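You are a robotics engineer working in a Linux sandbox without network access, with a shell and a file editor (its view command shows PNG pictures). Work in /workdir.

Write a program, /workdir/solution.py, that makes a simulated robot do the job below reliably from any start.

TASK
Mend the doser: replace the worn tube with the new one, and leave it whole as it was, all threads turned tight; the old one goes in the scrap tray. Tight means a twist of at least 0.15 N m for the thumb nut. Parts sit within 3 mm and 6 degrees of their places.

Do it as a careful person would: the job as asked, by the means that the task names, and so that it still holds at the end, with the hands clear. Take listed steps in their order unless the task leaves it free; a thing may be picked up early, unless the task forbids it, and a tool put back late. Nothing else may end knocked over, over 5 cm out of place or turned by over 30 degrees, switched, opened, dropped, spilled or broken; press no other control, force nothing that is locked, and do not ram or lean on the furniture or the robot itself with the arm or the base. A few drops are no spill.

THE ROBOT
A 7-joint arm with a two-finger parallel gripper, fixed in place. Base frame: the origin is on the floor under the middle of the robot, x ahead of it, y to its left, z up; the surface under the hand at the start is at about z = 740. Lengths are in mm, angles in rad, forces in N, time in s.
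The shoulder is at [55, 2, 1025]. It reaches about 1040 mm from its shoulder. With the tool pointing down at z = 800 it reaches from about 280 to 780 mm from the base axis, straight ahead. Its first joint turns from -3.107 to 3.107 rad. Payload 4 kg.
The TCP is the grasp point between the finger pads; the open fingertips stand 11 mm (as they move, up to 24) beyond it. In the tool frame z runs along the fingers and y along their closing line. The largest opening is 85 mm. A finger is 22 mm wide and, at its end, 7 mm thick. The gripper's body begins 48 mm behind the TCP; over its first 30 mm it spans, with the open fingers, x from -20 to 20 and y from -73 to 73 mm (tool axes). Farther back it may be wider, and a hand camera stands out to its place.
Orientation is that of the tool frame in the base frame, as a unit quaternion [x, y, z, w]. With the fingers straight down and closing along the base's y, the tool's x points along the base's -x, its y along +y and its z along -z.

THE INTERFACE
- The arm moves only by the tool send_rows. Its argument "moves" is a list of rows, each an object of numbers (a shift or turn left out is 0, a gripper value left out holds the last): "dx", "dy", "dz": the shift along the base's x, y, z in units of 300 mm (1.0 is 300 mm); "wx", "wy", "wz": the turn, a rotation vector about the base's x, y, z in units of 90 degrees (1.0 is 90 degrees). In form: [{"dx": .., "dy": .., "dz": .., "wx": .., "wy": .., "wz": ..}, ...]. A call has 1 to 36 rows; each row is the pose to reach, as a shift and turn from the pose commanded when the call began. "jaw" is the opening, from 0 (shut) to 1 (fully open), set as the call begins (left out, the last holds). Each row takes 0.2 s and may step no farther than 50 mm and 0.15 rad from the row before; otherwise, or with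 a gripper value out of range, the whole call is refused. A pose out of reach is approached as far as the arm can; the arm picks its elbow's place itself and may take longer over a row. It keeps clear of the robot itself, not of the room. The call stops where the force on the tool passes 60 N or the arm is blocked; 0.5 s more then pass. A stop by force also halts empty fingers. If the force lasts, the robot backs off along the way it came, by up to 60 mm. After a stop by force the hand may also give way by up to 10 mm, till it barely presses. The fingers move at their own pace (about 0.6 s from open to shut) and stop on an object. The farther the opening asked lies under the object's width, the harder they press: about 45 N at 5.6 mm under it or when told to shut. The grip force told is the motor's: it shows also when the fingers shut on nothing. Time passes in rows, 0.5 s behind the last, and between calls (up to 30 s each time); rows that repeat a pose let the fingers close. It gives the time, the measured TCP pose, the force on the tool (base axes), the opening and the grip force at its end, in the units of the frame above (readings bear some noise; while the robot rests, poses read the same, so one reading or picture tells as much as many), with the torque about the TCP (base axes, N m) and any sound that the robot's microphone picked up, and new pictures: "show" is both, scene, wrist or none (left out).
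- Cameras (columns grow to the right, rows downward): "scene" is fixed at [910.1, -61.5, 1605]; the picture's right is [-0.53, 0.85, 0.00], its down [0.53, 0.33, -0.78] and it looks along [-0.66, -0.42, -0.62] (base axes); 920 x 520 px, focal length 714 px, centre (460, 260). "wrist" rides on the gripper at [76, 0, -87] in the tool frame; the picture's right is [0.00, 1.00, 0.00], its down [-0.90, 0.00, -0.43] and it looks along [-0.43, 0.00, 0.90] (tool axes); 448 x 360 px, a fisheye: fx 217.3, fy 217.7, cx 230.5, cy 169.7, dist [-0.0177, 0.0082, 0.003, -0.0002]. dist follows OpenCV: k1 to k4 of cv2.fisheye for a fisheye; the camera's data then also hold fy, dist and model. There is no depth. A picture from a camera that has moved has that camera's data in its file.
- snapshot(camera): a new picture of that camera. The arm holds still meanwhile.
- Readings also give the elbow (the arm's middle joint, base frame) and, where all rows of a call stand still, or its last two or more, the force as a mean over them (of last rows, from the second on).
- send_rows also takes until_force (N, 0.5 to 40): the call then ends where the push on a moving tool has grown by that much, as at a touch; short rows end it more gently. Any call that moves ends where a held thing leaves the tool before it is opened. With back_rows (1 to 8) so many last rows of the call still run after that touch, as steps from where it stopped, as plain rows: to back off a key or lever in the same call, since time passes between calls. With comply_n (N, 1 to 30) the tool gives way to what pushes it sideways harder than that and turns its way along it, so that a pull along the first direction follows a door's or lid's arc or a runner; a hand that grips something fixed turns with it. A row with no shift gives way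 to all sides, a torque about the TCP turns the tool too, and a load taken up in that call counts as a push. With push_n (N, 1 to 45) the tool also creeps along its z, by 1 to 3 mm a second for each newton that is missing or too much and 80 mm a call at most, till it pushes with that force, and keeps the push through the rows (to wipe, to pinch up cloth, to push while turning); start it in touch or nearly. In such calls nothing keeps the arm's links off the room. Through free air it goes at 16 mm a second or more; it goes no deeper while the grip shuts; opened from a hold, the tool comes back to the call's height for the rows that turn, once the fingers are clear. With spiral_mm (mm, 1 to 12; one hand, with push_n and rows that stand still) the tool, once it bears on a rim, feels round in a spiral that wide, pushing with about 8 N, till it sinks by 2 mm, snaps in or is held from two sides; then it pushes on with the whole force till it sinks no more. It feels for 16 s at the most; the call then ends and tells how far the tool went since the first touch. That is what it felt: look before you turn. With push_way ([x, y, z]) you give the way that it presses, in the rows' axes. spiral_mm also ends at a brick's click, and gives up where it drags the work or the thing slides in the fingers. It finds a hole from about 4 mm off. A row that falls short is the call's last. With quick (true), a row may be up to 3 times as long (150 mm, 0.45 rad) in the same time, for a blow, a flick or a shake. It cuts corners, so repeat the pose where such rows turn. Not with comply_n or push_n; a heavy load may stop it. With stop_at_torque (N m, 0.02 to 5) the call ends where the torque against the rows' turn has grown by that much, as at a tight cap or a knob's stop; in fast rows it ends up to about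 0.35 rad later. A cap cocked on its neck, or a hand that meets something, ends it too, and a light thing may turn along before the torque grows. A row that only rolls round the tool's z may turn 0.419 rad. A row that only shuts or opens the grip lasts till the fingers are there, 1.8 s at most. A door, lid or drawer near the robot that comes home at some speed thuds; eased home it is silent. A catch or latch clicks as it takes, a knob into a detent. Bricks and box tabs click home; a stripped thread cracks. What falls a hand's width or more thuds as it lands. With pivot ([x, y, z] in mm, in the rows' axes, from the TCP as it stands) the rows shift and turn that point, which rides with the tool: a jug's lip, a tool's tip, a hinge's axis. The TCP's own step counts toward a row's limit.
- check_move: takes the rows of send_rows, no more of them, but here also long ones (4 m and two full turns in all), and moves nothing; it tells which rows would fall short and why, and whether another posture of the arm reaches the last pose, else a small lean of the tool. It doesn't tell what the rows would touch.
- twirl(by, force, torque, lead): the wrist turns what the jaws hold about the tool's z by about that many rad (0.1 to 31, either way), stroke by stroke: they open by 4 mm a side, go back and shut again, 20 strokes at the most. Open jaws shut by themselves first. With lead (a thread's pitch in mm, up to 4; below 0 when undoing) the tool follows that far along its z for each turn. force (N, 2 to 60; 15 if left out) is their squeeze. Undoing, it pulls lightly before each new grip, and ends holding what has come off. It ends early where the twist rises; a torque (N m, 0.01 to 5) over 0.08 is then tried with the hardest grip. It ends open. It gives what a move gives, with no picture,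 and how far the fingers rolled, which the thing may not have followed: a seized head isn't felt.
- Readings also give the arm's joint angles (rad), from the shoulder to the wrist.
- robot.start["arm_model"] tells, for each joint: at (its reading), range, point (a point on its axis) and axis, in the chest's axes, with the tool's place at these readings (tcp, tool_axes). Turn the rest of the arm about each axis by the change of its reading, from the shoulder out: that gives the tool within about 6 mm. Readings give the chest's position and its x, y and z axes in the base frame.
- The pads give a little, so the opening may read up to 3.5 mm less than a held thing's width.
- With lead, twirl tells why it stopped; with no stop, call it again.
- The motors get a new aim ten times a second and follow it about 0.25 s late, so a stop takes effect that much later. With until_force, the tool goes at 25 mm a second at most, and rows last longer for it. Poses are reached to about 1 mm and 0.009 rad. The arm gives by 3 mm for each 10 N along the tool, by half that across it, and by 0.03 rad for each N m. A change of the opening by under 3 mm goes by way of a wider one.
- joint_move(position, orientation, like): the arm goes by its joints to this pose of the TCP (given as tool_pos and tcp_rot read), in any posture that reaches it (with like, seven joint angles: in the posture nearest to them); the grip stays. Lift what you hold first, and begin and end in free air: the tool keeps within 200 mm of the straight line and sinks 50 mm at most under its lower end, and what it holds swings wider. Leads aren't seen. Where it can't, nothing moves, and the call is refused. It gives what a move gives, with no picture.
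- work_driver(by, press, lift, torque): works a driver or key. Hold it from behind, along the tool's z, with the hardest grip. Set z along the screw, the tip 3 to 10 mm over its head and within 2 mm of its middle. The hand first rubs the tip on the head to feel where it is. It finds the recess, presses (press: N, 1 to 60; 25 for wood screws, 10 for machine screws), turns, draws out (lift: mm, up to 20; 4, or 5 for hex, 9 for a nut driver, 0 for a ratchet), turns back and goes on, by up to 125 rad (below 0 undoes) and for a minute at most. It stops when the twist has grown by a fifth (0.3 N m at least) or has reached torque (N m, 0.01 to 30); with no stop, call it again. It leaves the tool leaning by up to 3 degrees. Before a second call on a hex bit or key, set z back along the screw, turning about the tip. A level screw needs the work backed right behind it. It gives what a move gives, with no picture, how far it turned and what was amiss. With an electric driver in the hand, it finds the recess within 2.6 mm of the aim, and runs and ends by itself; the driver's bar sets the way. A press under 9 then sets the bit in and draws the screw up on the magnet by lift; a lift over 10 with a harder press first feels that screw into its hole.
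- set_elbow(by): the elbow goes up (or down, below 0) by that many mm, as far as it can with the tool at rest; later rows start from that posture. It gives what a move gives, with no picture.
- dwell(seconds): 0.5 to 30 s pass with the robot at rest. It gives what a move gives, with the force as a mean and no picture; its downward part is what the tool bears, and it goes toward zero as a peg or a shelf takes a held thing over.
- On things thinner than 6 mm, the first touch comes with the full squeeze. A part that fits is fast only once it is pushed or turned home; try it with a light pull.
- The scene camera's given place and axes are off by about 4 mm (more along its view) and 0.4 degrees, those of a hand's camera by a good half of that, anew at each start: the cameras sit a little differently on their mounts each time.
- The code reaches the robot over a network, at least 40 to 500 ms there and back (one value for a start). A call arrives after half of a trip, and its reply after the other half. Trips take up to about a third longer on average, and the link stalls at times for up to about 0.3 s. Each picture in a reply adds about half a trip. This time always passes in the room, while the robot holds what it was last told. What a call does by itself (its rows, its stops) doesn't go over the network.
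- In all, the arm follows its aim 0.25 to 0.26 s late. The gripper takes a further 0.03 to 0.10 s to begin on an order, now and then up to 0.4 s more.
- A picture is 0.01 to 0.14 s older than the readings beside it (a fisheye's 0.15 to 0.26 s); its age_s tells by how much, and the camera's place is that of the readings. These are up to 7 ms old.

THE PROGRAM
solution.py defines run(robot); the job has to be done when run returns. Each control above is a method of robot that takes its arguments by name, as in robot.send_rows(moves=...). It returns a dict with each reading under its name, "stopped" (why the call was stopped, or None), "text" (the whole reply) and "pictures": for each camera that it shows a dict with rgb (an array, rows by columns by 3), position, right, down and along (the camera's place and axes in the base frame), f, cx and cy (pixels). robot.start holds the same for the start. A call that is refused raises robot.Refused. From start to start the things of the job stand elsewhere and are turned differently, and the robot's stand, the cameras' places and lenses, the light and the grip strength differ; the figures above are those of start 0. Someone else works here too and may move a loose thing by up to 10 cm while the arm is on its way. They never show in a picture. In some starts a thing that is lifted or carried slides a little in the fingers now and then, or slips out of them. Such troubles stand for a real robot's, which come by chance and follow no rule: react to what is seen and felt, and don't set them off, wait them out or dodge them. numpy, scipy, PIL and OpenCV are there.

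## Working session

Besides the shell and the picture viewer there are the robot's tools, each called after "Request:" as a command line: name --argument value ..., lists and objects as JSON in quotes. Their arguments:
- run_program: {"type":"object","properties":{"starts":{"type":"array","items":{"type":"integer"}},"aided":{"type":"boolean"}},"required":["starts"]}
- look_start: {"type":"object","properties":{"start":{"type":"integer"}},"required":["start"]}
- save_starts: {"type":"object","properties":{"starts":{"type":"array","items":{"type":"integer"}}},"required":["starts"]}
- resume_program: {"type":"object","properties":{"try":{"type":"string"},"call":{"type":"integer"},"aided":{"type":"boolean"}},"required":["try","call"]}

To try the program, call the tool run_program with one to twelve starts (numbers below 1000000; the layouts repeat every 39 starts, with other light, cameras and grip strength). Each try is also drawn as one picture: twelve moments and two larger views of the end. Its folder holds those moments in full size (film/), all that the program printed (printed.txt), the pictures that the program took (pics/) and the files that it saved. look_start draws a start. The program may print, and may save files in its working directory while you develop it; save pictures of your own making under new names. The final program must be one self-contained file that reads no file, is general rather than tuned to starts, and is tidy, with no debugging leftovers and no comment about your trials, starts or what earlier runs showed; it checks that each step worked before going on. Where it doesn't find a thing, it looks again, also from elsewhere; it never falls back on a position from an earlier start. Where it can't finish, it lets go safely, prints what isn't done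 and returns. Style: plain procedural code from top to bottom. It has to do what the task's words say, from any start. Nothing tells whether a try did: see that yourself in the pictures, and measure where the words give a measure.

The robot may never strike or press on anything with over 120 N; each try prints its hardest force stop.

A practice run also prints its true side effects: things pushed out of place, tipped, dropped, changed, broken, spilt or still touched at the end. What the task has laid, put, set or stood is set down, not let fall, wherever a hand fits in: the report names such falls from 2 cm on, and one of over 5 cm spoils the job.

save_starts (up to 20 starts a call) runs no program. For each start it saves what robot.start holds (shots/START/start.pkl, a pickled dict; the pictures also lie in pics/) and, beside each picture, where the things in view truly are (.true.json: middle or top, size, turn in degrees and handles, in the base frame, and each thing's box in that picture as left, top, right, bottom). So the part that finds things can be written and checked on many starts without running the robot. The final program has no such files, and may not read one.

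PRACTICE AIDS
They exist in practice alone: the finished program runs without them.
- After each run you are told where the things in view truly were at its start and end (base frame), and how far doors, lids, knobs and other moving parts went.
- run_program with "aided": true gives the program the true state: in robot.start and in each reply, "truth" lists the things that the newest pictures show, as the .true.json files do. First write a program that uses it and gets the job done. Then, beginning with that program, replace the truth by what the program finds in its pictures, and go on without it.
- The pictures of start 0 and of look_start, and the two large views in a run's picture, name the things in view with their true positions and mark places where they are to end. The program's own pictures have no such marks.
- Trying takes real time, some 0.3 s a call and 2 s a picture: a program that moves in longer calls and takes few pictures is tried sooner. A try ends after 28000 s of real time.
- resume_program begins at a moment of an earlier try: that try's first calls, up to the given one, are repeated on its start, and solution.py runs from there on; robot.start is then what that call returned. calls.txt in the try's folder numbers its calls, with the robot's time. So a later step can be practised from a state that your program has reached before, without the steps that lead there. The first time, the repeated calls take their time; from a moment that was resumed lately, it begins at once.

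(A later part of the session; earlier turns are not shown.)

```bash
cd /workdir && cat build.sh && cat m0_head.py m1_geom.py m3_arm.py
```

```text
#!/bin/bash
cd /workdir
if [ "$1" = final ]; then cat m[0-9]_*.py | grep -v '# DEV$' > solution.py
else cat m[0-9]_*.py x_dev.py $2 > solution.py; fi
python3 -c "import ast;ast.parse(open('solution.py').read())" && wc -l solution.py
"""Mend the doser: open it, swap the worn tube for the new one and close it again.

Lengths are in mm, angles in rad, and poses are 4 x 4 matrices in the base frame.
"""

import itertools

import cv2
import numpy as np
from scipy import ndimage
from scipy.spatial.transform import Rotation

TABLE = 740.0
CARRY = TABLE + 110                # a foot or fingertip at this height clears all but the leaflet
LOOKOUT = TABLE + 300              # the hand at this height clears the leaflet too
TIGHT = 0.25                       # N m, safely over the twist that the task asks for
PITCH = 1.0
THREAD = 6.0                       # a nut that rests on its thread stands this far above its seat
NUT_STROKE = 1.8                   # the wrist starts this far from its middle for a stroke on a nut
WRIST_RANGE = 2.25                 # beyond this turn of the wrist the elbow swings out
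SLACK = 12.0                       # nearer than this to its full stretch the arm strays from its aim
MOUNT_ERROR = (2.5, 2.5, 3.5, 0.005, 0.005, 0.005)
WOOD_TONE = np.array([0.15, 0.25, 5.3], np.float32)
UP = np.array([0.0, 0.0, 1.0])
PADS = np.array([0.0, 0.0, 20.0])  # where the nearly shut fingers grip, in the tool frame
LEANS = (-0.66, 0.91)              # how far the hand can lean over the table: camera down, camera up

state = {}


# ---------------------------------------------------------------- frames


def wrap(angle):
    return (angle + np.pi) % (2 * np.pi) - np.pi


def unit(v):
    return v / (np.linalg.norm(v, axis=-1, keepdims=True) + 1e-12)


def frame(position=(0, 0, 0), turn=(0, 0, 0)):
    """A 4 x 4 pose from a position and a rotation vector."""
    pose = np.eye(4)
    pose[:3, :3] = Rotation.from_rotvec(turn).as_matrix()
    pose[:3, 3] = position
    return pose


def level(position, yaw=0.0):
    return frame(position, (0, 0, yaw))


def downward(position, yaw):
    """The tool pointing straight down, its camera on the side of yaw."""
    return level(position, yaw) @ frame(turn=(np.pi, 0, 0))


def shifted(pose, by):
    return frame(by) @ pose


def raised(pose, by):
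    return shifted(pose, (0, 0, by))


def turned(pose, turn, about=None):
    about = pose[:3, 3] if about is None else about
    return frame(about, turn) @ frame(-about) @ pose


def place(pose, points):
    return np.asarray(points, float) @ pose[:3, :3].T + pose[:3, 3]


def yaw_of(pose):
    return np.arctan2(pose[1, 0], pose[0, 0])


def tilt_of(pose):
    return np.arccos(np.clip(pose[2, 2], -1, 1))


def turn_between(first, second):
    return Rotation.from_matrix(second[:3, :3] @ first[:3, :3].T).as_rotvec()


def gap(first, second):
    """The level distance between two poses."""
    return np.linalg.norm(first[:2, 3] - second[:2, 3])


def heading(angle):
    return np.array([np.cos(angle), np.sin(angle), 0.0])


# ---------------------------------------------------------------- shapes


def ring(radius, x=0.0, start=0.0, end=2 * np.pi):
    angles = np.linspace(start, end, max(12, int(radius * abs(end - start) / 1.5)))
    return np.stack([x + radius * np.cos(angles), radius * np.sin(angles)], 1)


def box(x0, x1, y0, y1):
    return np.array([[x0, y0], [x1, y0], [x1, y1], [x0, y1], [x0, y0]], float)


def horseshoe(outer, inner, leg):
    return np.vstack([[[outer, -leg]], ring(outer, end=np.pi), [[-outer, -leg], [-inner, -leg]],
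                      ring(inner, start=np.pi, end=0), [[inner, -leg], [outer, -leg]]])


def solid(*prisms):
    """Edge samples, and maps of the bottom and top, of prisms (outline, bottom, top, rounding).

    An outline runs anticlockwise round matter and clockwise round a hole.
    """
    samples = []
    bottoms, tops = np.full((400, 400), 1e3), np.full((400, 400), -1e3)
    for outline, bottom, top, rounding in prisms:
        for a, b in zip(outline, outline[1:]):
            count = int(np.ceil(np.linalg.norm(b - a) / 2.5))
            along = unit(b - a)
            samples += [[*(a + (b - a) * (k + 0.5) / count), along[1], -along[0], bottom, top, rounding]
                        for k in range(count)]
        if cv2.contourArea(outline.astype(np.float32), oriented=True) > 1:
            inside = cv2.fillPoly(np.zeros((400, 400), np.uint8), [np.round(outline * 2 + 200).astype(np.int32)], 1) > 0
            bottoms[inside], tops[inside] = np.minimum(bottoms[inside], bottom), np.maximum(tops[inside], top)
    return {"samples": np.array(samples), "bottoms": bottoms, "tops": tops}


def cells_of(points):
    """Where points in a shape's frame lie in its maps."""
    cells = np.clip(np.round(points[..., :2] * 2 + 200).astype(int), 0, 399)
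    return cells[..., 1], cells[..., 0]


def visible_edges(shape, eye):
    """Points, tangents and outward normals of the edges seen from eye, in the shape's frame."""
    x, y, nx, ny, bottom, top, rounding = shape["samples"].T
    normal = np.stack([nx, ny, 0 * nx], 1)
    tangent = np.cross(UP, normal)
    upper, lower = np.stack([x, y, top], 1), np.stack([x, y, bottom], 1)
    view = unit(eye - upper)
    facing = (view * normal).sum(1) > 0
    side = unit(np.cross(tangent, view))
    side *= np.sign((side * normal).sum(1))[:, None]
    wall = np.abs(side[:, 2]) * (top - bottom) / np.linalg.norm(eye - upper, axis=1)
    above = (eye[2] > (bottom + top) / 2)[:, None]
    near, far = np.where(above, upper, lower), np.where(above, lower, upper)
    outline = np.where(facing[:, None], far, near) + side * rounding[:, None]
    crease = facing & (wall > 0.02) & (rounding == 0)
    flanks = np.flatnonzero((facing[1:] != facing[:-1]) & ((normal[1:] * normal[:-1]).sum(1) > 0.9))
    flanks = np.array([(x[k], y[k], z, *UP, *normal[k]) for k in flanks
                       for z in np.arange(bottom[k] + 1, top[k], 2)]).reshape(-1, 9)
    points, tangent, side = np.hsplit(np.vstack([np.hstack([outline, tangent, side]),
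                                                 np.hstack([near, tangent, side])[crease], flanks]), 3)
    starts = points + unit(side * (1, 1, 0))
    rays = starts[:, None] + unit(eye - points)[:, None] * np.arange(1, 70, 2)[:, None]
    cells, heights = cells_of(rays[:, 1:]), np.stack([rays[:, 1:, 2], rays[:, :-1, 2]])
    seen = ~((shape["tops"][cells] > heights.min(0)) & (shape["bottoms"][cells] < heights.max(0))).any(1)
    return points[seen], tangent[seen], side[seen]


def moved(prisms, x=0.0, y=0.0, z=0.0):
    return [(outline + (x, y), bottom + z, top + z, rounding) for outline, bottom, top, rounding in prisms]


# A part's origin is the middle of its foot; the doser's is on the table under the rotor's shaft,
# with x through the studs and y towards the bend of the tube.
BODY = [(box(-71.6, 71.6, -73.4, 55.4), 4, 47.2, 2.5), (horseshoe(45.9, 41.7, 39.7), 51, 74, 0)]
NUT = [(ring(12.3), 5.6, 18, 0), (ring(6.4), 0, 5.6, 0)] + [(ring(3.8)[::-1], z, z, 0) for z in (0, 18)]
ROLLER = [(ring(12.2), 15.8, 19, 0), (ring(8.5), 0, 15.8, 0)] + [(ring(3.5)[::-1], z, z, 0) for z in (0, 19)]
KNOB = [(ring(9.6), 11, 23, 0)]
PLATE = [(box(-73, 73, -46, 46), 0, 4, 0)] + [(ring(3.5, x)[::-1], 3, 3, 0) for x in (60, -60)]
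BRIDGE = [(box(-49, 49, -5.85, 5.85), 0.5, 22, 0)]
LOOP = moved([(horseshoe(35.4, 35.4, 51), 4.5, 4.5, 3.3)], y=58)
WALLS = ([(box(x - 2, x + 2, -95, 95), 0, 25, 0) for x in (-73, 73)]
         + [(box(-75, 75, y - 2, y + 2), 0, 25, 0) for y in (-93, 93)])
POSTS = [(ring(7, x), 51, 74, 0) for x in (60, -60)]
STUDS = [(ring(3, x), 74, 88, 0) for x in (60, -60)]
ROTOR = [(box(-7, 7, -7, 7), 50, 70, 0)] + [(ring(2.5, x), 53, 70, 0) for x in (21, -21)]

# Bounds on redness, yellowness and brightness, relative to the table's wood.
BLACK = ((-0.45, -0.55, -3.0), (0.06, 0.0, -0.3))
GREY = ((-0.37, -0.45, -0.6), (-0.08, -0.1, 0.25))
WHITE = ((-0.32, -0.38, -0.15), (-0.03, -0.07, 0.9))
BROWN = ((-0.12, -0.08, -1.2), (0.2, 0.35, 0.05))
ORANGE = ((0.06, 0.0, -1.2), (0.9, 1.3, 0.35))
RED = ((0.25, -0.5, -2.5), (2.5, 0.1, 0.0))

# For each kind of thing: its shape and some points of known colour. For the parts: the width that is gripped,
# the opening to approach with, the TCP's height over the foot, the depth of the seat, the tilt of one that lies
# on its side and the sideways shifts that free one that catches.
KINDS = {
    "doser": {"prisms": BODY + POSTS, "colour": GREY,
              "spots": [(x, y, 50) for x in (-64, 64) for y in (-65, -35, 30, 45)]},
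    "tray": {"prisms": WALLS, "colour": RED},
    "nut": {"prisms": NUT, "colour": BLACK, "spots": [(x, y, 18) for x, y in ring(8)],
            "width": 24.5, "opening": 40, "hold": 27.5, "depth": 10, "lying": 1.57},
    "roller": {"prisms": ROLLER, "colour": ORANGE, "spots": [(x, y, 19) for x, y in ring(8)],
               "width": 24.5, "opening": 31.5, "hold": 31, "depth": 18, "lying": 1.35, "eases": (1.1, 1.1)},
    "cover": {"prisms": KNOB + PLATE, "colour": BLACK, "spots": [(x, y, 23) for x, y in ring(5)],
              "width": 20, "opening": 40, "hold": 31.5, "depth": 14},
    "tube": {"prisms": BRIDGE + LOOP, "colour": WHITE, "spots": [(x, 0, 22) for x in range(-40, 41, 8)],
             "width": 12, "opening": 28, "hold": 29.5, "depth": 24, "eases": (1.3, -2.6)},
}
THINGS = {
    "doser": dict(KINDS["doser"], kind="doser"),
    "scrap tray": dict(KINDS["tray"], kind="tray"),
    "first nut": dict(KINDS["nut"], kind="nut", seat=(60, 0, 78)),
    "second nut": dict(KINDS["nut"], kind="nut", seat=(-60, 0, 78)),
    "cover": dict(KINDS["cover"], kind="cover", seat=(0, 0, 74)),
    "first roller": dict(KINDS["roller"], kind="roller", seat=(21, 0, 53)),
    "second roller": dict(KINDS["roller"], kind="roller", seat=(-21, 0, 53)),
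    "worn tube": dict(KINDS["tube"], kind="tube", seat=(0, -58, 50), colour=BROWN),
    "new tube": dict(KINDS["tube"], kind="tube", seat=(0, -58, 50)),
}
NUTS, ROLLERS = ("first nut", "second nut"), ("first roller", "second roller")
ROUND = NUTS + ROLLERS


def shape_of(name, whole=False):
    """A thing's shape. The doser's includes the parts that are on it now; unless whole, only what shows well."""
    prisms = list(THINGS[name]["prisms"])
    if name == "doser":
        prisms += STUDS + ROTOR if whole else []
        for part in sorted(state["fitted"]):
            prisms += moved(KNOB if part == "cover" and not whole else THINGS[part]["prisms"], *THINGS[part]["seat"])
    return solid(*prisms)


def corners(name):
    return np.array([(x, y, z) for outline, bottom, top, _ in THINGS[name]["prisms"]
                     for x, y in outline for z in (bottom, top)])


def underside(name, pose):
    return place(pose, corners(name))[:, 2].min()


def mismatch(name, first, second):
    """How far apart a thing's corners are at two poses. A round part's spin doesn't count."""
    points = np.outer((0, 18), UP) if name in ROUND else corners(name)
    return np.linalg.norm(place(first, points) - place(second, points), axis=1).max()


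def stood(name, point, tilt, toward):
    """A round part resting on a point, with its top tilted toward a bearing."""
    pose = level(point, toward) @ frame(turn=(0, tilt, 0)) @ frame((0, 0, -10))
    return raised(pose, point[2] - underside(name, pose))


# ---------------------------------------------------------------- the arm


def note(reply, commanded=None):
    """Keep a reply's readings and the tool's aim. Tells whether the tool got to the commanded pose.

    If it did, that pose is the aim, trimmed by the readings; if not, the measured pose is.
    """
    state["reading"] = reply
    state["tool"] = tool = frame(reply["tool_pos"], Rotation.from_quat(reply["tcp_rot"]).as_rotvec())
    force = np.linalg.norm(reply["contact_force"])
    if (commanded is None or reply["stopped"] or "out of reach" in reply["text"]
            or np.linalg.norm((tool - commanded)[:3, 3]) > 8 + 0.4 * force):
        state["aim"], state["steps"] = tool, 1
        return False
    state["steps"] = min(state["steps"] + (force < 3), 6)
    state["aim"] = between(commanded, tool, (force < 3) / state["steps"])
    return True


def opening():
    return state["reading"]["gripper_width"]


def holds():
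    return opening() > 8 and state["reading"]["grasp_force"] > 15


def follow(poses, **options):
    """Send the tool through poses, one row each. Tells whether it went all the way."""
    for first in range(0, len(poses), 36):
        aim, chunk = state["aim"], poses[first:first + 36]
        rows = [dict(zip(("dx", "dy", "dz", "wx", "wy", "wz"),
                         map(float, [*(pose - aim)[:3, 3] / 300, *turn_between(aim, pose) / (np.pi / 2)])))
                for pose in chunk]
        if not note(state["robot"].send_rows(moves=rows, **options), chunk[-1]):
            return False
    return True


def between(first, second, share):
    return shifted(turned(first, turn_between(first, second) * share), (second - first)[:3, 3] * share)


def line(start, goal, step):
    """Poses that take the fingertips straight from start to goal."""
    start, goal = start @ frame(PADS), goal @ frame(PADS)
    count = int(np.ceil(max(np.linalg.norm((goal - start)[:3, 3]) / step,
                            np.linalg.norm(turn_between(start, goal)) / 0.12, 1)))
    return [between(start, goal, k / count) @ frame(-PADS) for k in range(1, count + 1)]


def slide(goal, step=20, rest=0, **options):
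    """Go straight to goal. Tells whether the tool got there; after a touch its aim stays on that line."""
    start = state["aim"]
    arrived = follow(line(start, goal, step) + [goal] * rest, **options)
    if not arrived and "until_force" in options:
        way, gone = (goal - start)[:3, 3], (state["tool"] - start)[:3, 3]
        state["aim"], state["steps"] = between(start, goal, gone @ way / max(way @ way, 1)), 4
    return arrived


def set_jaw(width):
    follow([state["aim"]], jaw=width / 85)


def bearing(point):
    return np.arctan2(point[1] - state["shoulder"][1], point[0] - state["shoulder"][0])


def wrist_turn(pose):
    """About the last joint's angle at this tool pose."""
    return wrap(yaw_of(pose) - bearing(pose[:3, 3]))


def overreach(pose):
    return np.linalg.norm(place(pose, (0, 0, -state["hand"])) - state["shoulder"]) - state["span"]


def reachable(pose):
    """The pose, leant outward about the fingertips as far as it takes to come within reach."""
    axis, tips = np.cross(heading(bearing(pose[:3, 3])), UP), place(pose, PADS)
    for lean in np.arange(0, 1.0, 0.002):
        leant = turned(pose, axis * lean, tips)
        if overreach(leant) < 0:
            break
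    return leant


def untilted(pose):
    """Split a tool pose into its yaw and its lean from straight down."""
    axis = np.cross(-UP, pose[:3, 2])
    lean = unit(axis) * np.arctan2(np.linalg.norm(axis), -pose[2, 2])
    return yaw_of(turned(pose, -lean)), lean


def swing(start, goal):
    """Poses from start to goal that turn the wrist the way its range allows."""
    (yaw, lean), (goal_yaw, goal_lean) = untilted(start), untilted(goal)
    here, there = bearing(start[:3, 3]), bearing(goal[:3, 3])
    joint = state["reading"]["joint angles"][6]
    turn = wrap(goal_yaw - there) - joint - wrap(yaw - here - joint) + wrap(there - here)
    shift = (goal - start)[:3, 3]
    count = int(np.ceil(max(np.linalg.norm(shift) / 35, (abs(turn) + np.linalg.norm(goal_lean - lean)) / 0.13, 1)))
    return [turned(downward(start[:3, 3] + shift * s, yaw + turn * s), lean + (goal_lean - lean) * s)
            for s in np.arange(1, count + 1) / count]


def lowest(tool):
    """The height of the lowest point of the fingers, and of what they hold, at a tool pose."""
    fingers = place(tool, np.vstack(finger_blocks(opening())[:2]))[:, 2].min()
    return min(fingers, underside(state["held"], tool @ state["grip"])) if state["held"] else fingers


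def travel(goal, height=CARRY):
    """Go up, across and down to goal, and come to rest there. Tells whether the tool got there."""
    aim = state["aim"]
    start, end = (reachable(raised(pose, max(0, height - lowest(pose)))) for pose in (aim, goal))
    goal = reachable(goal)
    arrived = follow(line(aim, start, 25) + swing(start, end) + line(end, goal, 25) + [goal])
    if state["reading"]["stopped"] and not state["held"]:
        raise RuntimeError("the arm was stopped on its way: " + state["reading"]["stopped"])
    return arrived


def rise(height, step):
    """Go straight up to a height, leaning the tool if the reach runs out."""
    slide(reachable(raised(state["aim"], max(0, height - state["aim"][2, 3]))), step)


def lower(height, step, force=3):
    """Go straight down to a height, or till something is touched."""
    slide(raised(state["aim"], height - state["aim"][2, 3]), step, until_force=force)


def feel(goal, step):
    """Go gently to goal, and on past what only brushes the tool. Tells whether it got there."""
    for _ in range(4):
        start = state["aim"]
        if slide(goal, step, until_force=3):
            return True
        if np.linalg.norm((state["aim"] - start)[:3, 3]) < 1.5 or state["held"] and not holds():
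            break
    return False


def raise_elbow():
    """Get above everything and bring the arm into its plain elbow-up posture."""
    rise(LOOKOUT + 60, step=35)
    joints, position = state["reading"]["joint angles"], state["aim"][:3, 3]
    if abs(joints[2]) > 0.3:
        turn = np.clip(joints[6], -1.75, 1.75)
        goal = downward(position, bearing(position) + turn)
        try:
            note(state["robot"].joint_move(position=position.tolist(),
                                           orientation=Rotation.from_matrix(goal[:3, :3]).as_quat().tolist(),
                                           like=[float(bearing(position)), 0.2, 0, 1.5, 0, 1.45, float(turn)]))
        except state["robot"].Refused:
            print("The arm keeps the posture that it started in.")
```

```bash
cd /workdir && cat m5_job.py
```

```text
# ---------------------------------------------------------------- handling parts


def easiest(tools):
    return min(tools, key=lambda tool: abs(wrist_turn(tool)))


def grasps(name, pose):
    """The two tool poses from which a part at this pose can go into or out of the doser."""
    across = np.pi / 2 if name == "cover" else 0
    return [pose @ downward((0, 0, THINGS[name]["hold"]), across + half) for half in (0, np.pi)]


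def toppled(name):
    return name in ROUND and tilt_of(state["poses"][name]) > 0.6


def toward(pose):
    """The bearing to which a pose's z axis leans."""
    return np.arctan2(pose[1, 2], pose[0, 2])


def round_grasp(name):
    """The grasp on a loose nut or roller, however it lies, that keeps the hand clearest of other things."""
    pose = state["poses"][name]
    # Each way to take it: the tool's yaw, the place along the part's axis and a handicap.
    ways = [(yaw, 13, 0) for yaw in bearing(pose[:3, 3]) + np.linspace(-2, 2, 21)]
    if abs(pose[2, 2]) < np.cos(0.25):
        ways = [(toward(pose) + half, 13, 0) for half in (0, np.pi)]
    if abs(pose[2, 2]) < 0.35:
        ways += [(toward(pose) + quarter, 9, 12) for quarter in (np.pi / 2, -np.pi / 2)]
    height = underside(name, pose) + (5 if toppled(name) else THINGS[name]["hold"] - fingertip(25))
    tops, points = skyline(name, 2), hand_points(THINGS[name]["opening"])
    dodges = ((0, -0.25, 0.25, -0.5, 0.5), (0, -5, 5)) if name in state["strayed"] else ((0,), (0,))
    options = []
    for (yaw, along, handicap), pitch, aside in itertools.product(ways, *dodges):
        tips = downward((*place(pose, UP * along)[:2], height + 9 * abs(pitch)), yaw)
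        tool = tips @ frame((aside, 0, 0), (0, pitch, 0)) @ frame((0, 0, -fingertip(25)))
        failures = sum(np.linalg.norm(turn_between(tool, other)) < 0.45 for other in state["blocked"])
        options.append((tool, -np.sqrt(overlap(tops, place(reachable(tool), points)).sum()) - 16 * abs(pitch)
                        - 0.6 * abs(aside) - 0.6 * wrist_turn(tool) ** 2 - 25 * failures - handicap))
    return likeliest(options)[0]


def best_grasp(name):
    """The grasp that leaves the wrist room for what follows."""
    if name in ROUND and name not in state["fitted"]:
        return round_grasp(name)
    pose = seat_of(name) if name in state["fitted"] else state["poses"][name]
    if name in NUTS:
        return downward(pose[:3, 3] + UP * THINGS[name]["hold"], bearing(pose[:3, 3]) - NUT_STROKE)
    options = grasps(name, pose)
    through = [tool for tool, later in zip(options, grasps(name, seat_of(name)))
               if max(abs(wrist_turn(tool)), abs(wrist_turn(later))) < WRIST_RANGE]
    return easiest(through or options)


def approach(name, hover):
    """Go to hover() till two looks in a row show the thing at the same place. Gives the last picture."""
    width, steady = opening(), False
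    for _ in range(6):
        known = state["poses"][name]
        if not travel(hover()):
            return None
        view = look()
        shows = see(view, name) or steady
        if not shows:
            find_again(name)
            if not state["held"]:
                set_jaw(width)
        steady = mismatch(name, known, state["poses"][name]) < 11
        if shows and steady:
            return view
    raise RuntimeError(f"the {name} can't be made out from near by")


def take_hold(name, ideal):
    """Note how a part sits in the shut fingers: they square it up, but it keeps its lean along them."""
    pads = frame((0, 0, 16))
    miss = np.linalg.inv(state["tool"] @ pads) @ ideal @ pads
    kept = frame(miss[:3, 3] * (1, 0, 1), turn_between(np.eye(4), miss) * (0, 1, 0))
    state["held"] = name
    state["grip"] = pads @ kept @ np.linalg.inv(ideal @ pads) @ state["poses"][name]


def check_grip(view, freedom=(0.4, 0.4, 4), slides=(0, 5)):
    """Measure the held part's pose in the fingers; it may have slid down. Tells whether it shows there."""
    name, known = state["held"], view["tool"] @ state["grip"]
    turns = (0, 0, 0) if name in ROUND else (0.03, 0.03, 0.06)
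    pose, share = likeliest(fit([view], shape_of(name), raised(known, -slid), freedom + turns) for slid in slides)
    trace_fit([view], name, known, pose, share)  # DEV
    if share > 0.45:
        state["grip"] = np.linalg.inv(view["tool"]) @ pose
    return share > 0.45


def let_go():
    """Open the fingers and lift them clear of the part."""
    name, state["held"] = state["held"], None
    set_jaw(THINGS[name]["opening"])
    slide(raised(state["aim"], 30), step=10)


def reach_for(name):
    """Bring the open fingers round a part. Gives the grasp aimed at, or None if something was in the way."""
    def hover():
        tool = raised(best_grasp(name), 36)
        return clear_above(name, tool) if name in state["strayed"] else tool

    fitted = name in state["fitted"]
    set_jaw(THINGS[name]["opening"])
    view = approach("doser" if fitted else name, hover)
    if view is None:
        return None
    ideal = best_grasp(name)
    if fitted:
        pose, share = confirm([view], name, seat_of(name), (1, 1, 3 * (name in NUTS), 0, 0, 0))
        state["poses"][name] = pose if share > 0.5 and name != "cover" else seat_of(name)
        ideal = shifted(ideal, (state["poses"][name] - seat_of(name))[:3, 3])
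    goal, start = reachable(ideal), state["aim"]
    if feel(raised(goal, 23), step=4):
        feel(goal, step=2)
    if state["tool"][2, 3] < goal[2, 3] + 3.5 + 1.5 * min(len(state["blocked"]), 3):
        return ideal
    state["blocked"].append(ideal)
    rise(start[2, 3], step=10)
    return None


def twirl(**options):
    """Turn the gripped nut for a minute or so. Gives the reason if the turning ended early."""
    note(state["robot"].twirl(force=30, **options))
    return state["reading"]["stopped"]


def pick(name):
    """Take a part from the doser or from where it lies. Tells whether it is held."""
    ideal = reach_for(name)
    if ideal is None:
        return False
    set_jaw(0)
    take_hold(name, ideal)
    alone = opening() < THINGS[name]["width"] + 1.8
    if holds() and alone and name in NUTS and name in state["fitted"]:
        for _ in range(5):
            if twirl(by=-31, lead=-PITCH):
                break
    if not holds() or not alone:
        let_go()
        state["blocked"].append(ideal)
        if name in state["fitted"] and not is_seated(look(), name, 2.5 + THREAD * (name in NUTS)):
            state["fitted"].remove(name)
            find_again(name)
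        return False
    if not toppled(name):
        check_grip(look(), (2, 2, 0.3), slides=(0,))
    return lift(name)


def lift(name):
    """Take the gripped part off its place, unless it is caught. Tells whether it came along."""
    start = state["aim"]
    if not draw_up(THINGS[name]["depth"] + 4) and holds():
        slide(start, step=2)
        let_go()
        if gap(state["poses"][name], seat_of(name)) < 4:
            state["fitted"].add(name)
        return False
    state["fitted"].discard(name)
    state["strayed"].discard(name)
    state["blocked"] = []
    return not lost()


def draw_up(by):
    """Raise the held part straight up. Tells whether it came freely."""
    start, pin = state["aim"], THINGS[ROLLERS[0]]["seat"][0]
    spoke = on_table((start @ state["grip"])[:3, 3]) - state["poses"]["doser"][:3, 3]
    inward = pin - np.linalg.norm(spoke)
    if state["held"] in ROLLERS and abs(inward) < 5:
        # A roller that bears inward on its pin would take the rotor along.
        start = shifted(start, unit(spoke) * max(inward + 0.6, 1))
    return follow([start] + line(start, raised(start, by), 4), until_force=12)


def lost():
    """Tells whether the held part has left the fingers; if so, it is looked for."""
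    if holds():
        return False
    name, state["held"] = state["held"], None
    state["poses"][name] = state["tool"] @ state["grip"]
    find_again(name)
    return True


def touch_down(pose, height=CARRY):
    """Carry the held part at a height and lower it to a pose, by feel. Tells whether it stands there."""
    name = state["held"]
    goal = reachable(pose @ np.linalg.inv(state["grip"]))
    if travel(raised(goal, height - lowest(goal)), height):
        if not toppled(name):
            check_grip(look())
        goal = raised(goal, underside(name, pose) - lowest(goal))
        if feel(raised(goal, 12), step=5):
            feel(raised(goal, -6), step=1)
    if lost():
        return False
    if state["tool"][2, 3] > goal[2, 3] + 11:
        state["taken"].append(footprint(name, pose))
        return False
    state["poses"][name] = pose
    return True


def set_down(pose):
    """Put the held part down at a pose. Tells whether it was seen there afterwards."""
    name = state["held"]
    if not touch_down(pose):
        return False
    let_go()
    return see(look(), name)


def park(name):
    """Put the held part on a free place, turned so that it can go straight into the doser from there."""
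    spots = free_spots(name)
    if not spots:
        raise RuntimeError(f"there is no room to put the {name} down")
    tool = level(spots[0]) @ np.linalg.inv(state["grip"])
    sideways = THINGS[name]["kind"] == "tube" or tool[2, 2] > -np.cos(0.1)
    turn = np.copysign(1.5 * sideways, wrist_turn(state["tool"]))
    pose = level(spots[0], bearing(spots[0]) + turn - untilted(tool)[0])
    return set_down(shifted(pose, spots[0] - on_table(footprint(name, pose)[0])))


def leaning(point, yaw, lean):
    """The tool with its pads at a point, leant about the fingers' closing line."""
    return downward(point, yaw) @ frame(turn=(0, lean, 0)) @ frame(-PADS)


def turning_place(name):
    """A free place, and a direction across the arm in which the hand has room to lean both ways."""
    tops, points = skyline(name, 16), hand_points(THINGS[name]["opening"])
    options = []
    for rank, spot in enumerate(free_spots(name)[:2400:12]):
        for way in bearing(spot) + np.copysign((1.2, 1.55, 1.9), wrist_turn(state["tool"])):
            tools = [leaning(spot + UP * 14, way, lean) for lean in np.linspace(*LEANS, 4)]
            depth = sum(overlap(tops, place(tool, points)).sum() for tool in tools)
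            options.append(((spot, way), -depth - 0.01 * rank - 100 * max(0, *map(overreach, tools))))
    if not options:
        raise RuntimeError(f"there is no room to turn the {name} over")
    return likeliest(options)[0]


def stand_up(name):
    """Turn a toppled part upright on a free place, by quarter turns. The fingers stay round it lest it roll."""
    spot, way = turning_place(name)
    tilts = [np.pi - 0.01, THINGS[name]["lying"]][int(tilt_of(state["poses"][name]) < 2.3):]
    carried = downward(spot, way - 0.3 * (way - bearing(spot))) @ state["grip"]
    poses = [stood(name, spot, tilts[0], way + half) @ frame(turn=UP * spin)
             for half in (0, np.pi) for spin in np.radians(np.arange(0, 360, 5))]
    pose = min(poses, key=lambda pose: np.linalg.norm(turn_between(pose, carried)))
    if not touch_down(pose):
        return
    sense = np.sign(np.cos(toward(pose) - way))
    for tilt in tilts:
        state["poses"][name] = stood(name, spot, tilt, toward(pose))
        pads = spot + UP * (16.5 if name in ROLLERS and tilt > 2.3 else 13) + state["poses"][name][:3, 2] * (3, 3, 0)
        before, after = (leaning(pads, way, np.mean(LEANS) + share * sense * min(tilt, np.pi / 2))
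                         for share in (-0.5, 0.5))
        state["held"] = None
        set_jaw(34)
        slide(before, step=3)
        set_jaw(0)
        take_hold(name, before)
        turned_up = after @ state["grip"]
        if not touch_down(shifted(turned_up, spot - (*place(turned_up, UP * 10)[:2], underside(name, turned_up))),
                          TABLE + 15):
            return
    let_go()
    state["poses"][name] = level(spot)


def scrap_pose():
    """The pose inside the scrap tray at which the held tube is easiest to reach."""
    def effort(option):
        tool = inside(*option) @ np.linalg.inv(state["grip"])
        turn = abs(wrist_turn(tool))
        return (max(overreach(tool), 0) + 0.3 * np.hypot(*option[:2]) + 12 * (option[2] % 2)
                + 3 * turn + 300 * max(turn - WRIST_RANGE, 0))

    def inside(x, y, quarters):
        return state["poses"]["scrap tray"] @ level((x, y, 4), quarters * np.pi / 2) @ frame((0, -40, 0))

    return inside(*min(((x, y, quarters) for quarters in range(4) for y in (-18, 0, 18)
                        for x in ((0,) if quarters % 2 else (-10, 0, 10))), key=effort))


def scrap(name):
    view = approach("scrap tray", lambda: raised(scrap_pose() @ np.linalg.inv(state["grip"]), 150))
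    return not lost() and view is not None and set_down(scrap_pose())


def seated_tool(name):
    """The tool's pose when the held part sits in its place."""
    seat, ungrip = seat_of(name), np.linalg.inv(state["grip"])
    if name in ROUND:
        yaw = bearing(seat[:3, 3]) + NUT_STROKE if name in NUTS else yaw_of(easiest(grasps(name, seat)))
        seat = turned(seat, UP * (yaw - yaw_of(seat @ ungrip)))
    return seat @ ungrip


def ease_home(name, home):
    """Lower the held part to a height. Where it catches just short of that, shift it along the row of studs."""
    along, eases = state["poses"]["doser"][:3, 0], list(THINGS[name].get("eases", ()))
    # A roller's foot bears on the tube, so it has to go towards the shaft.
    way = -np.sign(THINGS[name]["seat"][0])
    for force in (3, 4, 5, 5):
        if holds() and state["tool"][2, 3] > home + 1.2:
            if eases and state["tool"][2, 3] < home + 10:
                way = way or np.copysign(1, along @ state["reading"]["contact_force"])
                slide(shifted(state["aim"], along * way * eases.pop(0) + UP * 2))
            lower(home - 3, step=1, force=force)


def insert(name):
    """Lower the held part into its place, feeling round for the way in. Tells whether it got there."""
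    depth = THINGS[name]["depth"]
    for attempt in range(12):
        if attempt % 3 == 0:
            view = approach("doser", lambda: raised(seated_tool(name), depth + 14))
            if view is None or not holds() or not check_grip(view):
                return False
        goal = reachable(seated_tool(name))
        home = goal[2, 3] + (THREAD if name in NUTS else 0)
        slide(shifted(goal, heading(2.4 * attempt) * 0.65 * np.sqrt(attempt) + UP * (depth + 4)), step=8)
        ease_home(name, home)
        log("INSERT", name, attempt, round(state["tool"][2, 3] - home, 1))  # DEV
        if not holds() or state["tool"][2, 3] < home + (2 if name in ROUND else 3):
            return holds()
        draw_up(goal[2, 3] + depth + 4 - state["aim"][2, 3])
    return False


def tighten(name):
    """Run the held nut down its thread. Tells whether it then withstands a slow test twist."""
    for _ in range(5):
        if twirl(by=31, lead=PITCH, torque=TIGHT):
            set_jaw(0)
            if abs(opening() - THINGS[name]["width"]) > 4:
                break
            axis = state["aim"][:3, 2]
            gave = follow([turned(state["aim"], axis * 0.006 * k) for k in range(1, 37)], stop_at_torque=0.8 * TIGHT)
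            log("TWIST", state["reading"]["torque"])  # DEV
            if not gave:
                return True
    return False


def is_seated(view, name, play=2.5):
    """Whether a picture shows a part in its place on the doser."""
    seat = seat_of(name)
    pose, share = confirm([view], name, seat, (1, 1, 3, 0, 0, 0 if name in ROUND else 0.03))
    return share > 0.58 and np.linalg.norm((pose - seat)[:3, 3]) < play


def awkward(name):
    """Whether a part is held so that it had better be set down and taken anew."""
    tool = seated_tool(name)
    lean = np.pi - tilt_of(tool)
    if name in ROUND:
        return lean > 0.07 or np.linalg.norm(state["grip"][:2, 3]) > 3
    if abs(wrist_turn(tool)) > WRIST_RANGE + 0.1 or overreach(tool) > 20 and lean > 0.03:
        return True
    return lean > 0.2 and len(free_spots(name, least=0)) > 0


def install(name):
    """Put the held part in its place on the doser. Tells whether it sits there."""
    if name in state["doubted"]:
        state["doubted"].remove(name)
        if park(name):
            find_again(name)
        return False
    if awkward(name) or not insert(name):
        if not lost():
            park(name)
        return False
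    tight = name not in NUTS or tighten(name)
    let_go()
    state["fitted"].add(name)
    if not tight:
        state["doubted"].add(name)
    view = look()
    return tight and see(view, "doser") and is_seated(view, name)


def move(name, put):
    """Take a part and put it away, as often as it takes."""
    for _ in range(10):
        if state["held"] or pick(name):
            if toppled(name):
                stand_up(name)
            elif put(name):
                return
    raise RuntimeError(f"the {name} would not go where it belongs")


# ---------------------------------------------------------------- the job


def get_ready(robot):
    model = robot.start["arm_model"]
    base, shoulder, _, elbow, _, wrist, _ = np.array(model["point"])
    state.update(robot=robot, shoulder=np.array([*base[:2], shoulder[2]]) + robot.start["chest position"],
                 span=np.linalg.norm(elbow - shoulder) + np.linalg.norm(wrist - elbow) - SLACK,
                 hand=np.linalg.norm(model["tcp"] - wrist), mount=np.zeros(6), pictures=0, poses={}, taken=[],
                 blocked=[], strayed=set(), doubted=set(), held=None, fitted={*ROUND, "cover", "worn tube"})
    note(robot.start)


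def look_round():
    raise_elbow()
    first = look("scene")
    views = calibrate()
    map_table(views, [first, look("scene")])
    state["poses"]["scrap tray"] = search_table("scrap tray", views)
    state["poses"]["new tube"] = search_table("new tube")


def withdraw():
    """Put down whatever is still held, and take the hand clear."""
    try:
        for _ in range(3):
            if state["held"] and holds():
                park(state["held"])
    except (RuntimeError, state["robot"].Refused) as trouble:
        print(f"While putting down: {trouble}.")
    if state["held"] and holds():
        lower(TABLE, step=3)
        let_go()
    rise(LOOKOUT, step=20)


STEPS = [("first nut", park), ("second nut", park), ("cover", park), ("first roller", park), ("second roller", park),
         ("worn tube", scrap), ("new tube", install), ("first roller", install), ("second roller", install),
         ("cover", install), ("first nut", install), ("second nut", install)]


def run(robot):
    get_ready(robot)
    left = list(STEPS)
    try:
        look_round()
        while left:
            move(*left[0])
            left.pop(0)
    except (RuntimeError, robot.Refused) as trouble:
        print(f"Stopped: {trouble}.")
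        print("Not done:", ", ".join(f"{put.__name__} the {name}" for name, put in left) + ".")
    withdraw()
```

```bash
cd /workdir && tail -60 solution.py; cat x_dev.py; ls
```

```text
                 blocked=[], strayed=set(), doubted=set(), held=None, fitted={*ROUND, "cover", "worn tube"})
    note(robot.start)


def look_round():
    raise_elbow()
    first = look("scene")
    views = calibrate()
    map_table(views, [first, look("scene")])
    state["poses"]["scrap tray"] = search_table("scrap tray", views)
    state["poses"]["new tube"] = search_table("new tube")


def withdraw():
    """Put down whatever is still held, and take the hand clear."""
    try:
        for _ in range(3):
            if state["held"] and holds():
                park(state["held"])
    except (RuntimeError, state["robot"].Refused) as trouble:
        print(f"While putting down: {trouble}.")
    if state["held"] and holds():
        lower(TABLE, step=3)
        let_go()
    rise(LOOKOUT, step=20)


STEPS = [("first nut", park), ("second nut", park), ("cover", park), ("first roller", park), ("second roller", park),
         ("worn tube", scrap), ("new tube", install), ("first roller", install), ("second roller", install),
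         ("cover", install), ("first nut", install), ("second nut", install)]


def run(robot):
    get_ready(robot)
    left = list(STEPS)
    try:
        look_round()
        while left:
            move(*left[0])
            left.pop(0)
    except (RuntimeError, robot.Refused) as trouble:
        print(f"Stopped: {trouble}.")
        print("Not done:", ", ".join(f"{put.__name__} the {name}" for name, put in left) + ".")
    withdraw()

def log(*a): pass
def show(tag):
    r=state['reading']; s=state['robot'].snapshot(camera='wrist')
    print(tag,'pads',place(state['tool'],PADS).round(1),'lean',np.degrees(untilted(state['tool'])[1]).round(1)[:2],'over %.1f'%overreach(state['tool']),np.round(r['contact_force']),r['gripper_width'],np.round(r['joint angles'],2)[[2,3,6]],(r.get('stopped') or '')[:20],[(x['centre'],x['tilt'],x['yaw']) for x in s['truth'] if x['name']=='thumb nut' and x['centre'][0]>450])
def run(robot):
    get_ready(robot); show('start'); A=shifted(state['aim'],(-0.6,-0.3,0))
    slide(reachable(A)); show('leant')
    A=state['aim']
    for part in (0.6,1.2,1.8):
        B=state['aim']
        print(follow([turned(B,B[:3,2]*a) for a in np.linspace(0,part,13)],push_n=4),state['reading']['text'][-200:] if part<1 else ''); show('rolled')
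        B=state['tool']; state['aim']=B
        print('pull free:',slide(raised(B,4),step=0.5,until_force=4)); show('pulled')
        slide(B)
    s=twirl(by=10, lead=PITCH, torque=TIGHT); show('twirl')


# ================= development only
import pickle, traceback, time, os
np.set_printoptions(suppress=True, linewidth=200)
_LOG = open('log.txt', 'w')
_D = dict(n=0, shots=[], truth=None, t=0)
RESUME = None
def log(*a): print(*a, file=_LOG, flush=True)
_TN = {'doser': 'rotor', 'scrap tray': 'scrap', 'cover': 'pump cover'}
def _true(name, pose):
    n = 'thumb nut' if name in NUTS else 'roller' if name in ROLLERS else _TN.get(name, name)
    L = [x for x in _D['truth'] or [] if x['name'] == n]
    if not L: return ''
    mid = place(pose, {'nut': (0, 0, 9), 'roller': (0, 0, 9.5), 'cover': (0, 0, 12), 'tube': (0, 40, 10.5), 'doser': (0, 0, 60), 'tray': (0, 0, 4)}[THINGS[name]['kind']])
    x = min(L, key=lambda x: np.linalg.norm(x.get('centre', x.get('top')) - mid))
    return 'err %s yaw %.1f tilt %s' % ((mid - x.get('centre', x.get('top'))).round(1), 0 if name in ROUND else np.degrees(wrap(yaw_of(pose) - np.radians(x['yaw']))), x.get('tilt'))
def trace_fit(views, name, guess, pose, share):
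    if (share > 0.5 or not _D.get('searching')) and not _D.get('quiet'):
        log('     fit', name, '%.2f' % share, pose[:3, 3].round(1), 'd', (pose - guess)[:3, 3].round(1), np.degrees(turn_between(guess, pose) @ guess[:3, :3]).round(1), '' if has_colour(views[0], name, pose) else 'COLOUR %s' % tone_at(views[0], place(pose, THINGS[name]['spots'])).round(2), _true(name, pose))
class _Proxy:
    def __init__(s, r): s.r = r; s.start = r.start; s.Refused = r.Refused
    def __getattr__(s, k):
        def call(**kw):
            if time.time() - _D.setdefault('t0', time.time()) > _D.get('limit', 2400): raise TimeoutError('dev limit')
            r = getattr(s.r, k)(**kw); _D['n'] += 1
            who = '/'.join(f.name for f in traceback.extract_stack()[:-1] if f.filename == __file__ and f.name not in ('run', 'move', 'follow', 'slide', '_run', 'w', '<lambda>', 'call', '<module>'))
            if k == 'snapshot':
                _D['truth'] = r.get('truth')
                _D['shots'].append(dict(n=_D['n'], who=who, pic=r['pictures'][kw['camera']], truth=r.get('truth'), w=opening(), p=state['tool'][:3, 3], R=state['tool'][:3, :3], st=pickle.loads(pickle.dumps({k: state.get(k) for k in ('mount', 'poses', 'fitted', 'held', 'grip')}))))
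                log(_D['n'], who, kw['camera'])
            elif 'tool_pos' in r:
                stop = (r['stopped'] or '').replace("the force on the tool changed by as much as was asked; the commanded pose now lies on the row's line, as far along as the tool got", 'force')
                extra = [l for l in r['text'].split('\n') if l.split(':')[0] not in ('t', 'tool_pos', 'tcp_rot', 'contact_force', 'torque', 'gripper_width', 'grasp_force', 'joint angles', 'elbow', 'chest position', 'chest axes', 'mean force') and not l.startswith(('joints allow', 'stopped'))]
                log(_D['n'], who, 't%.0f' % r['t'], r['tool_pos'], 'F', np.round(r['contact_force']).astype(int), 'w', r['gripper_width'], 'q3 %.1f q7 %.1f' % (r['joint angles'][2], r['joint angles'][6]), stop, extra or '')
            return r
        return call
_search, _move, _run, _fa = search, move, run, find_again
def find_again(name):
    for c in ('wrist', 'scene'):
        look(c); log('   TRUTH', [(x['name'], x['centre'], x['yaw'], x['tilt']) for x in _D['truth'] or [] if name.split()[-1] in x['name']])
    return _fa(name)
def search(*a, **k):
    _D['searching'] = True
    try: return _search(*a, **k)
    finally: _D['searching'] = False
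_bs = best_stance
def best_stance(views, name, point):
    _D['quiet'] = True; pose, share = _bs(views, name, point); _D['quiet'] = False
    log('   STANCE %.2f' % share, pose[:3, 3].round(), 'tilt %.0f' % np.degrees(tilt_of(pose)), _true(name, pose)); return pose, share
_ff = find_flat
def find_flat(*a):
    _D['quiet'] = True
    try: return _ff(*a)
    finally: _D['quiet'] = False
def move(name, put):
    index = STEPS.index((name, put)) if (name, put) in STEPS else -1
    log('== STEP', index, name, put.__name__, 'after call', _D['n'])
    pickle.dump((index, {k: v for k, v in state.items() if k not in ('robot', 'reading')}), open('state_%d.pkl' % _D['n'], 'wb'))
    return _move(name, put)
def run(robot):
    t0 = time.time()
    try:
        if RESUME:
            get_ready(_Proxy(robot)); index, saved = pickle.load(open('/workdir/%s/state_%d.pkl' % RESUME, 'rb'))
            state.update(saved); _D['n'] = RESUME[1]
            old = [s for s in pickle.load(open('/workdir/%s/shots.pkl' % RESUME[0], 'rb')) if s['n'] <= RESUME[1]]
            T = lambda s: frame(s['p'], Rotation.from_matrix(s['R']).as_rotvec())
            if 'tool in camera' not in state:
                for s in old:
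                    if s['pic'].get('model'):
                        state['pictures'] += 1; m = np.linalg.inv(given_pose(s['pic'])) @ T(s)
                        state['tool in camera'] = between(state.get('tool in camera', m), m, 1 / state['pictures'])
            cal = [s for s in old if 'calibrate' in s['who'] and s['pic'].get('model')][-6:]
            if cal: map_table([make_view(s['pic'], T(s), s['w']) for s in cal], [make_view(s['pic']) for s in old if s['who'] == 'look_round/look'])
            globals().get('experiment', lambda i: [move(*s) for s in STEPS[i:]])(index)
        else: _run(_Proxy(robot))
    except Exception:
        log(traceback.format_exc()); print(traceback.format_exc()[-300:])
    finally:
        pickle.dump(_D['shots'], open('shots.pkl', 'wb')); log('real', round(time.time() - t0))
bak
base.py
build.sh
cal012.pkl
dev.py
dr.py
drop.py
e1.py
e2.py
e3.py
e4.py
e5.py
e6.py
e7.py
e8.py
ed.py
ep.pkl
ep.py
ep018.pkl
ep020.pkl
fin.py
final022.py
grips.sh
ins.py
ins2.py
lg.sh
lq.sh
m0_head.py
m1_geom.py
m2_cam.py
m3_arm.py
m4_find.py
m5_job.py
mont.py
mounts012.pkl
mp.py
o0.txt
o1.txt
pics
pr.sh
r.py
rel.py
res0.pkl
res1.pkl
runs
shots
sm.sh
solution.py
start0
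t.py
t1.py
t10.py
t11.py
t12.py
t13.py
t14.py
t15.py
t16.py
t17.py
t18.py
t2.py
t3.py
t4.py
t5.py
t6.py
t7.py
t8.py
t9.py
tf.py
tmap.py
tp.py
ts.py
v
vis.py
x_dev.py
```

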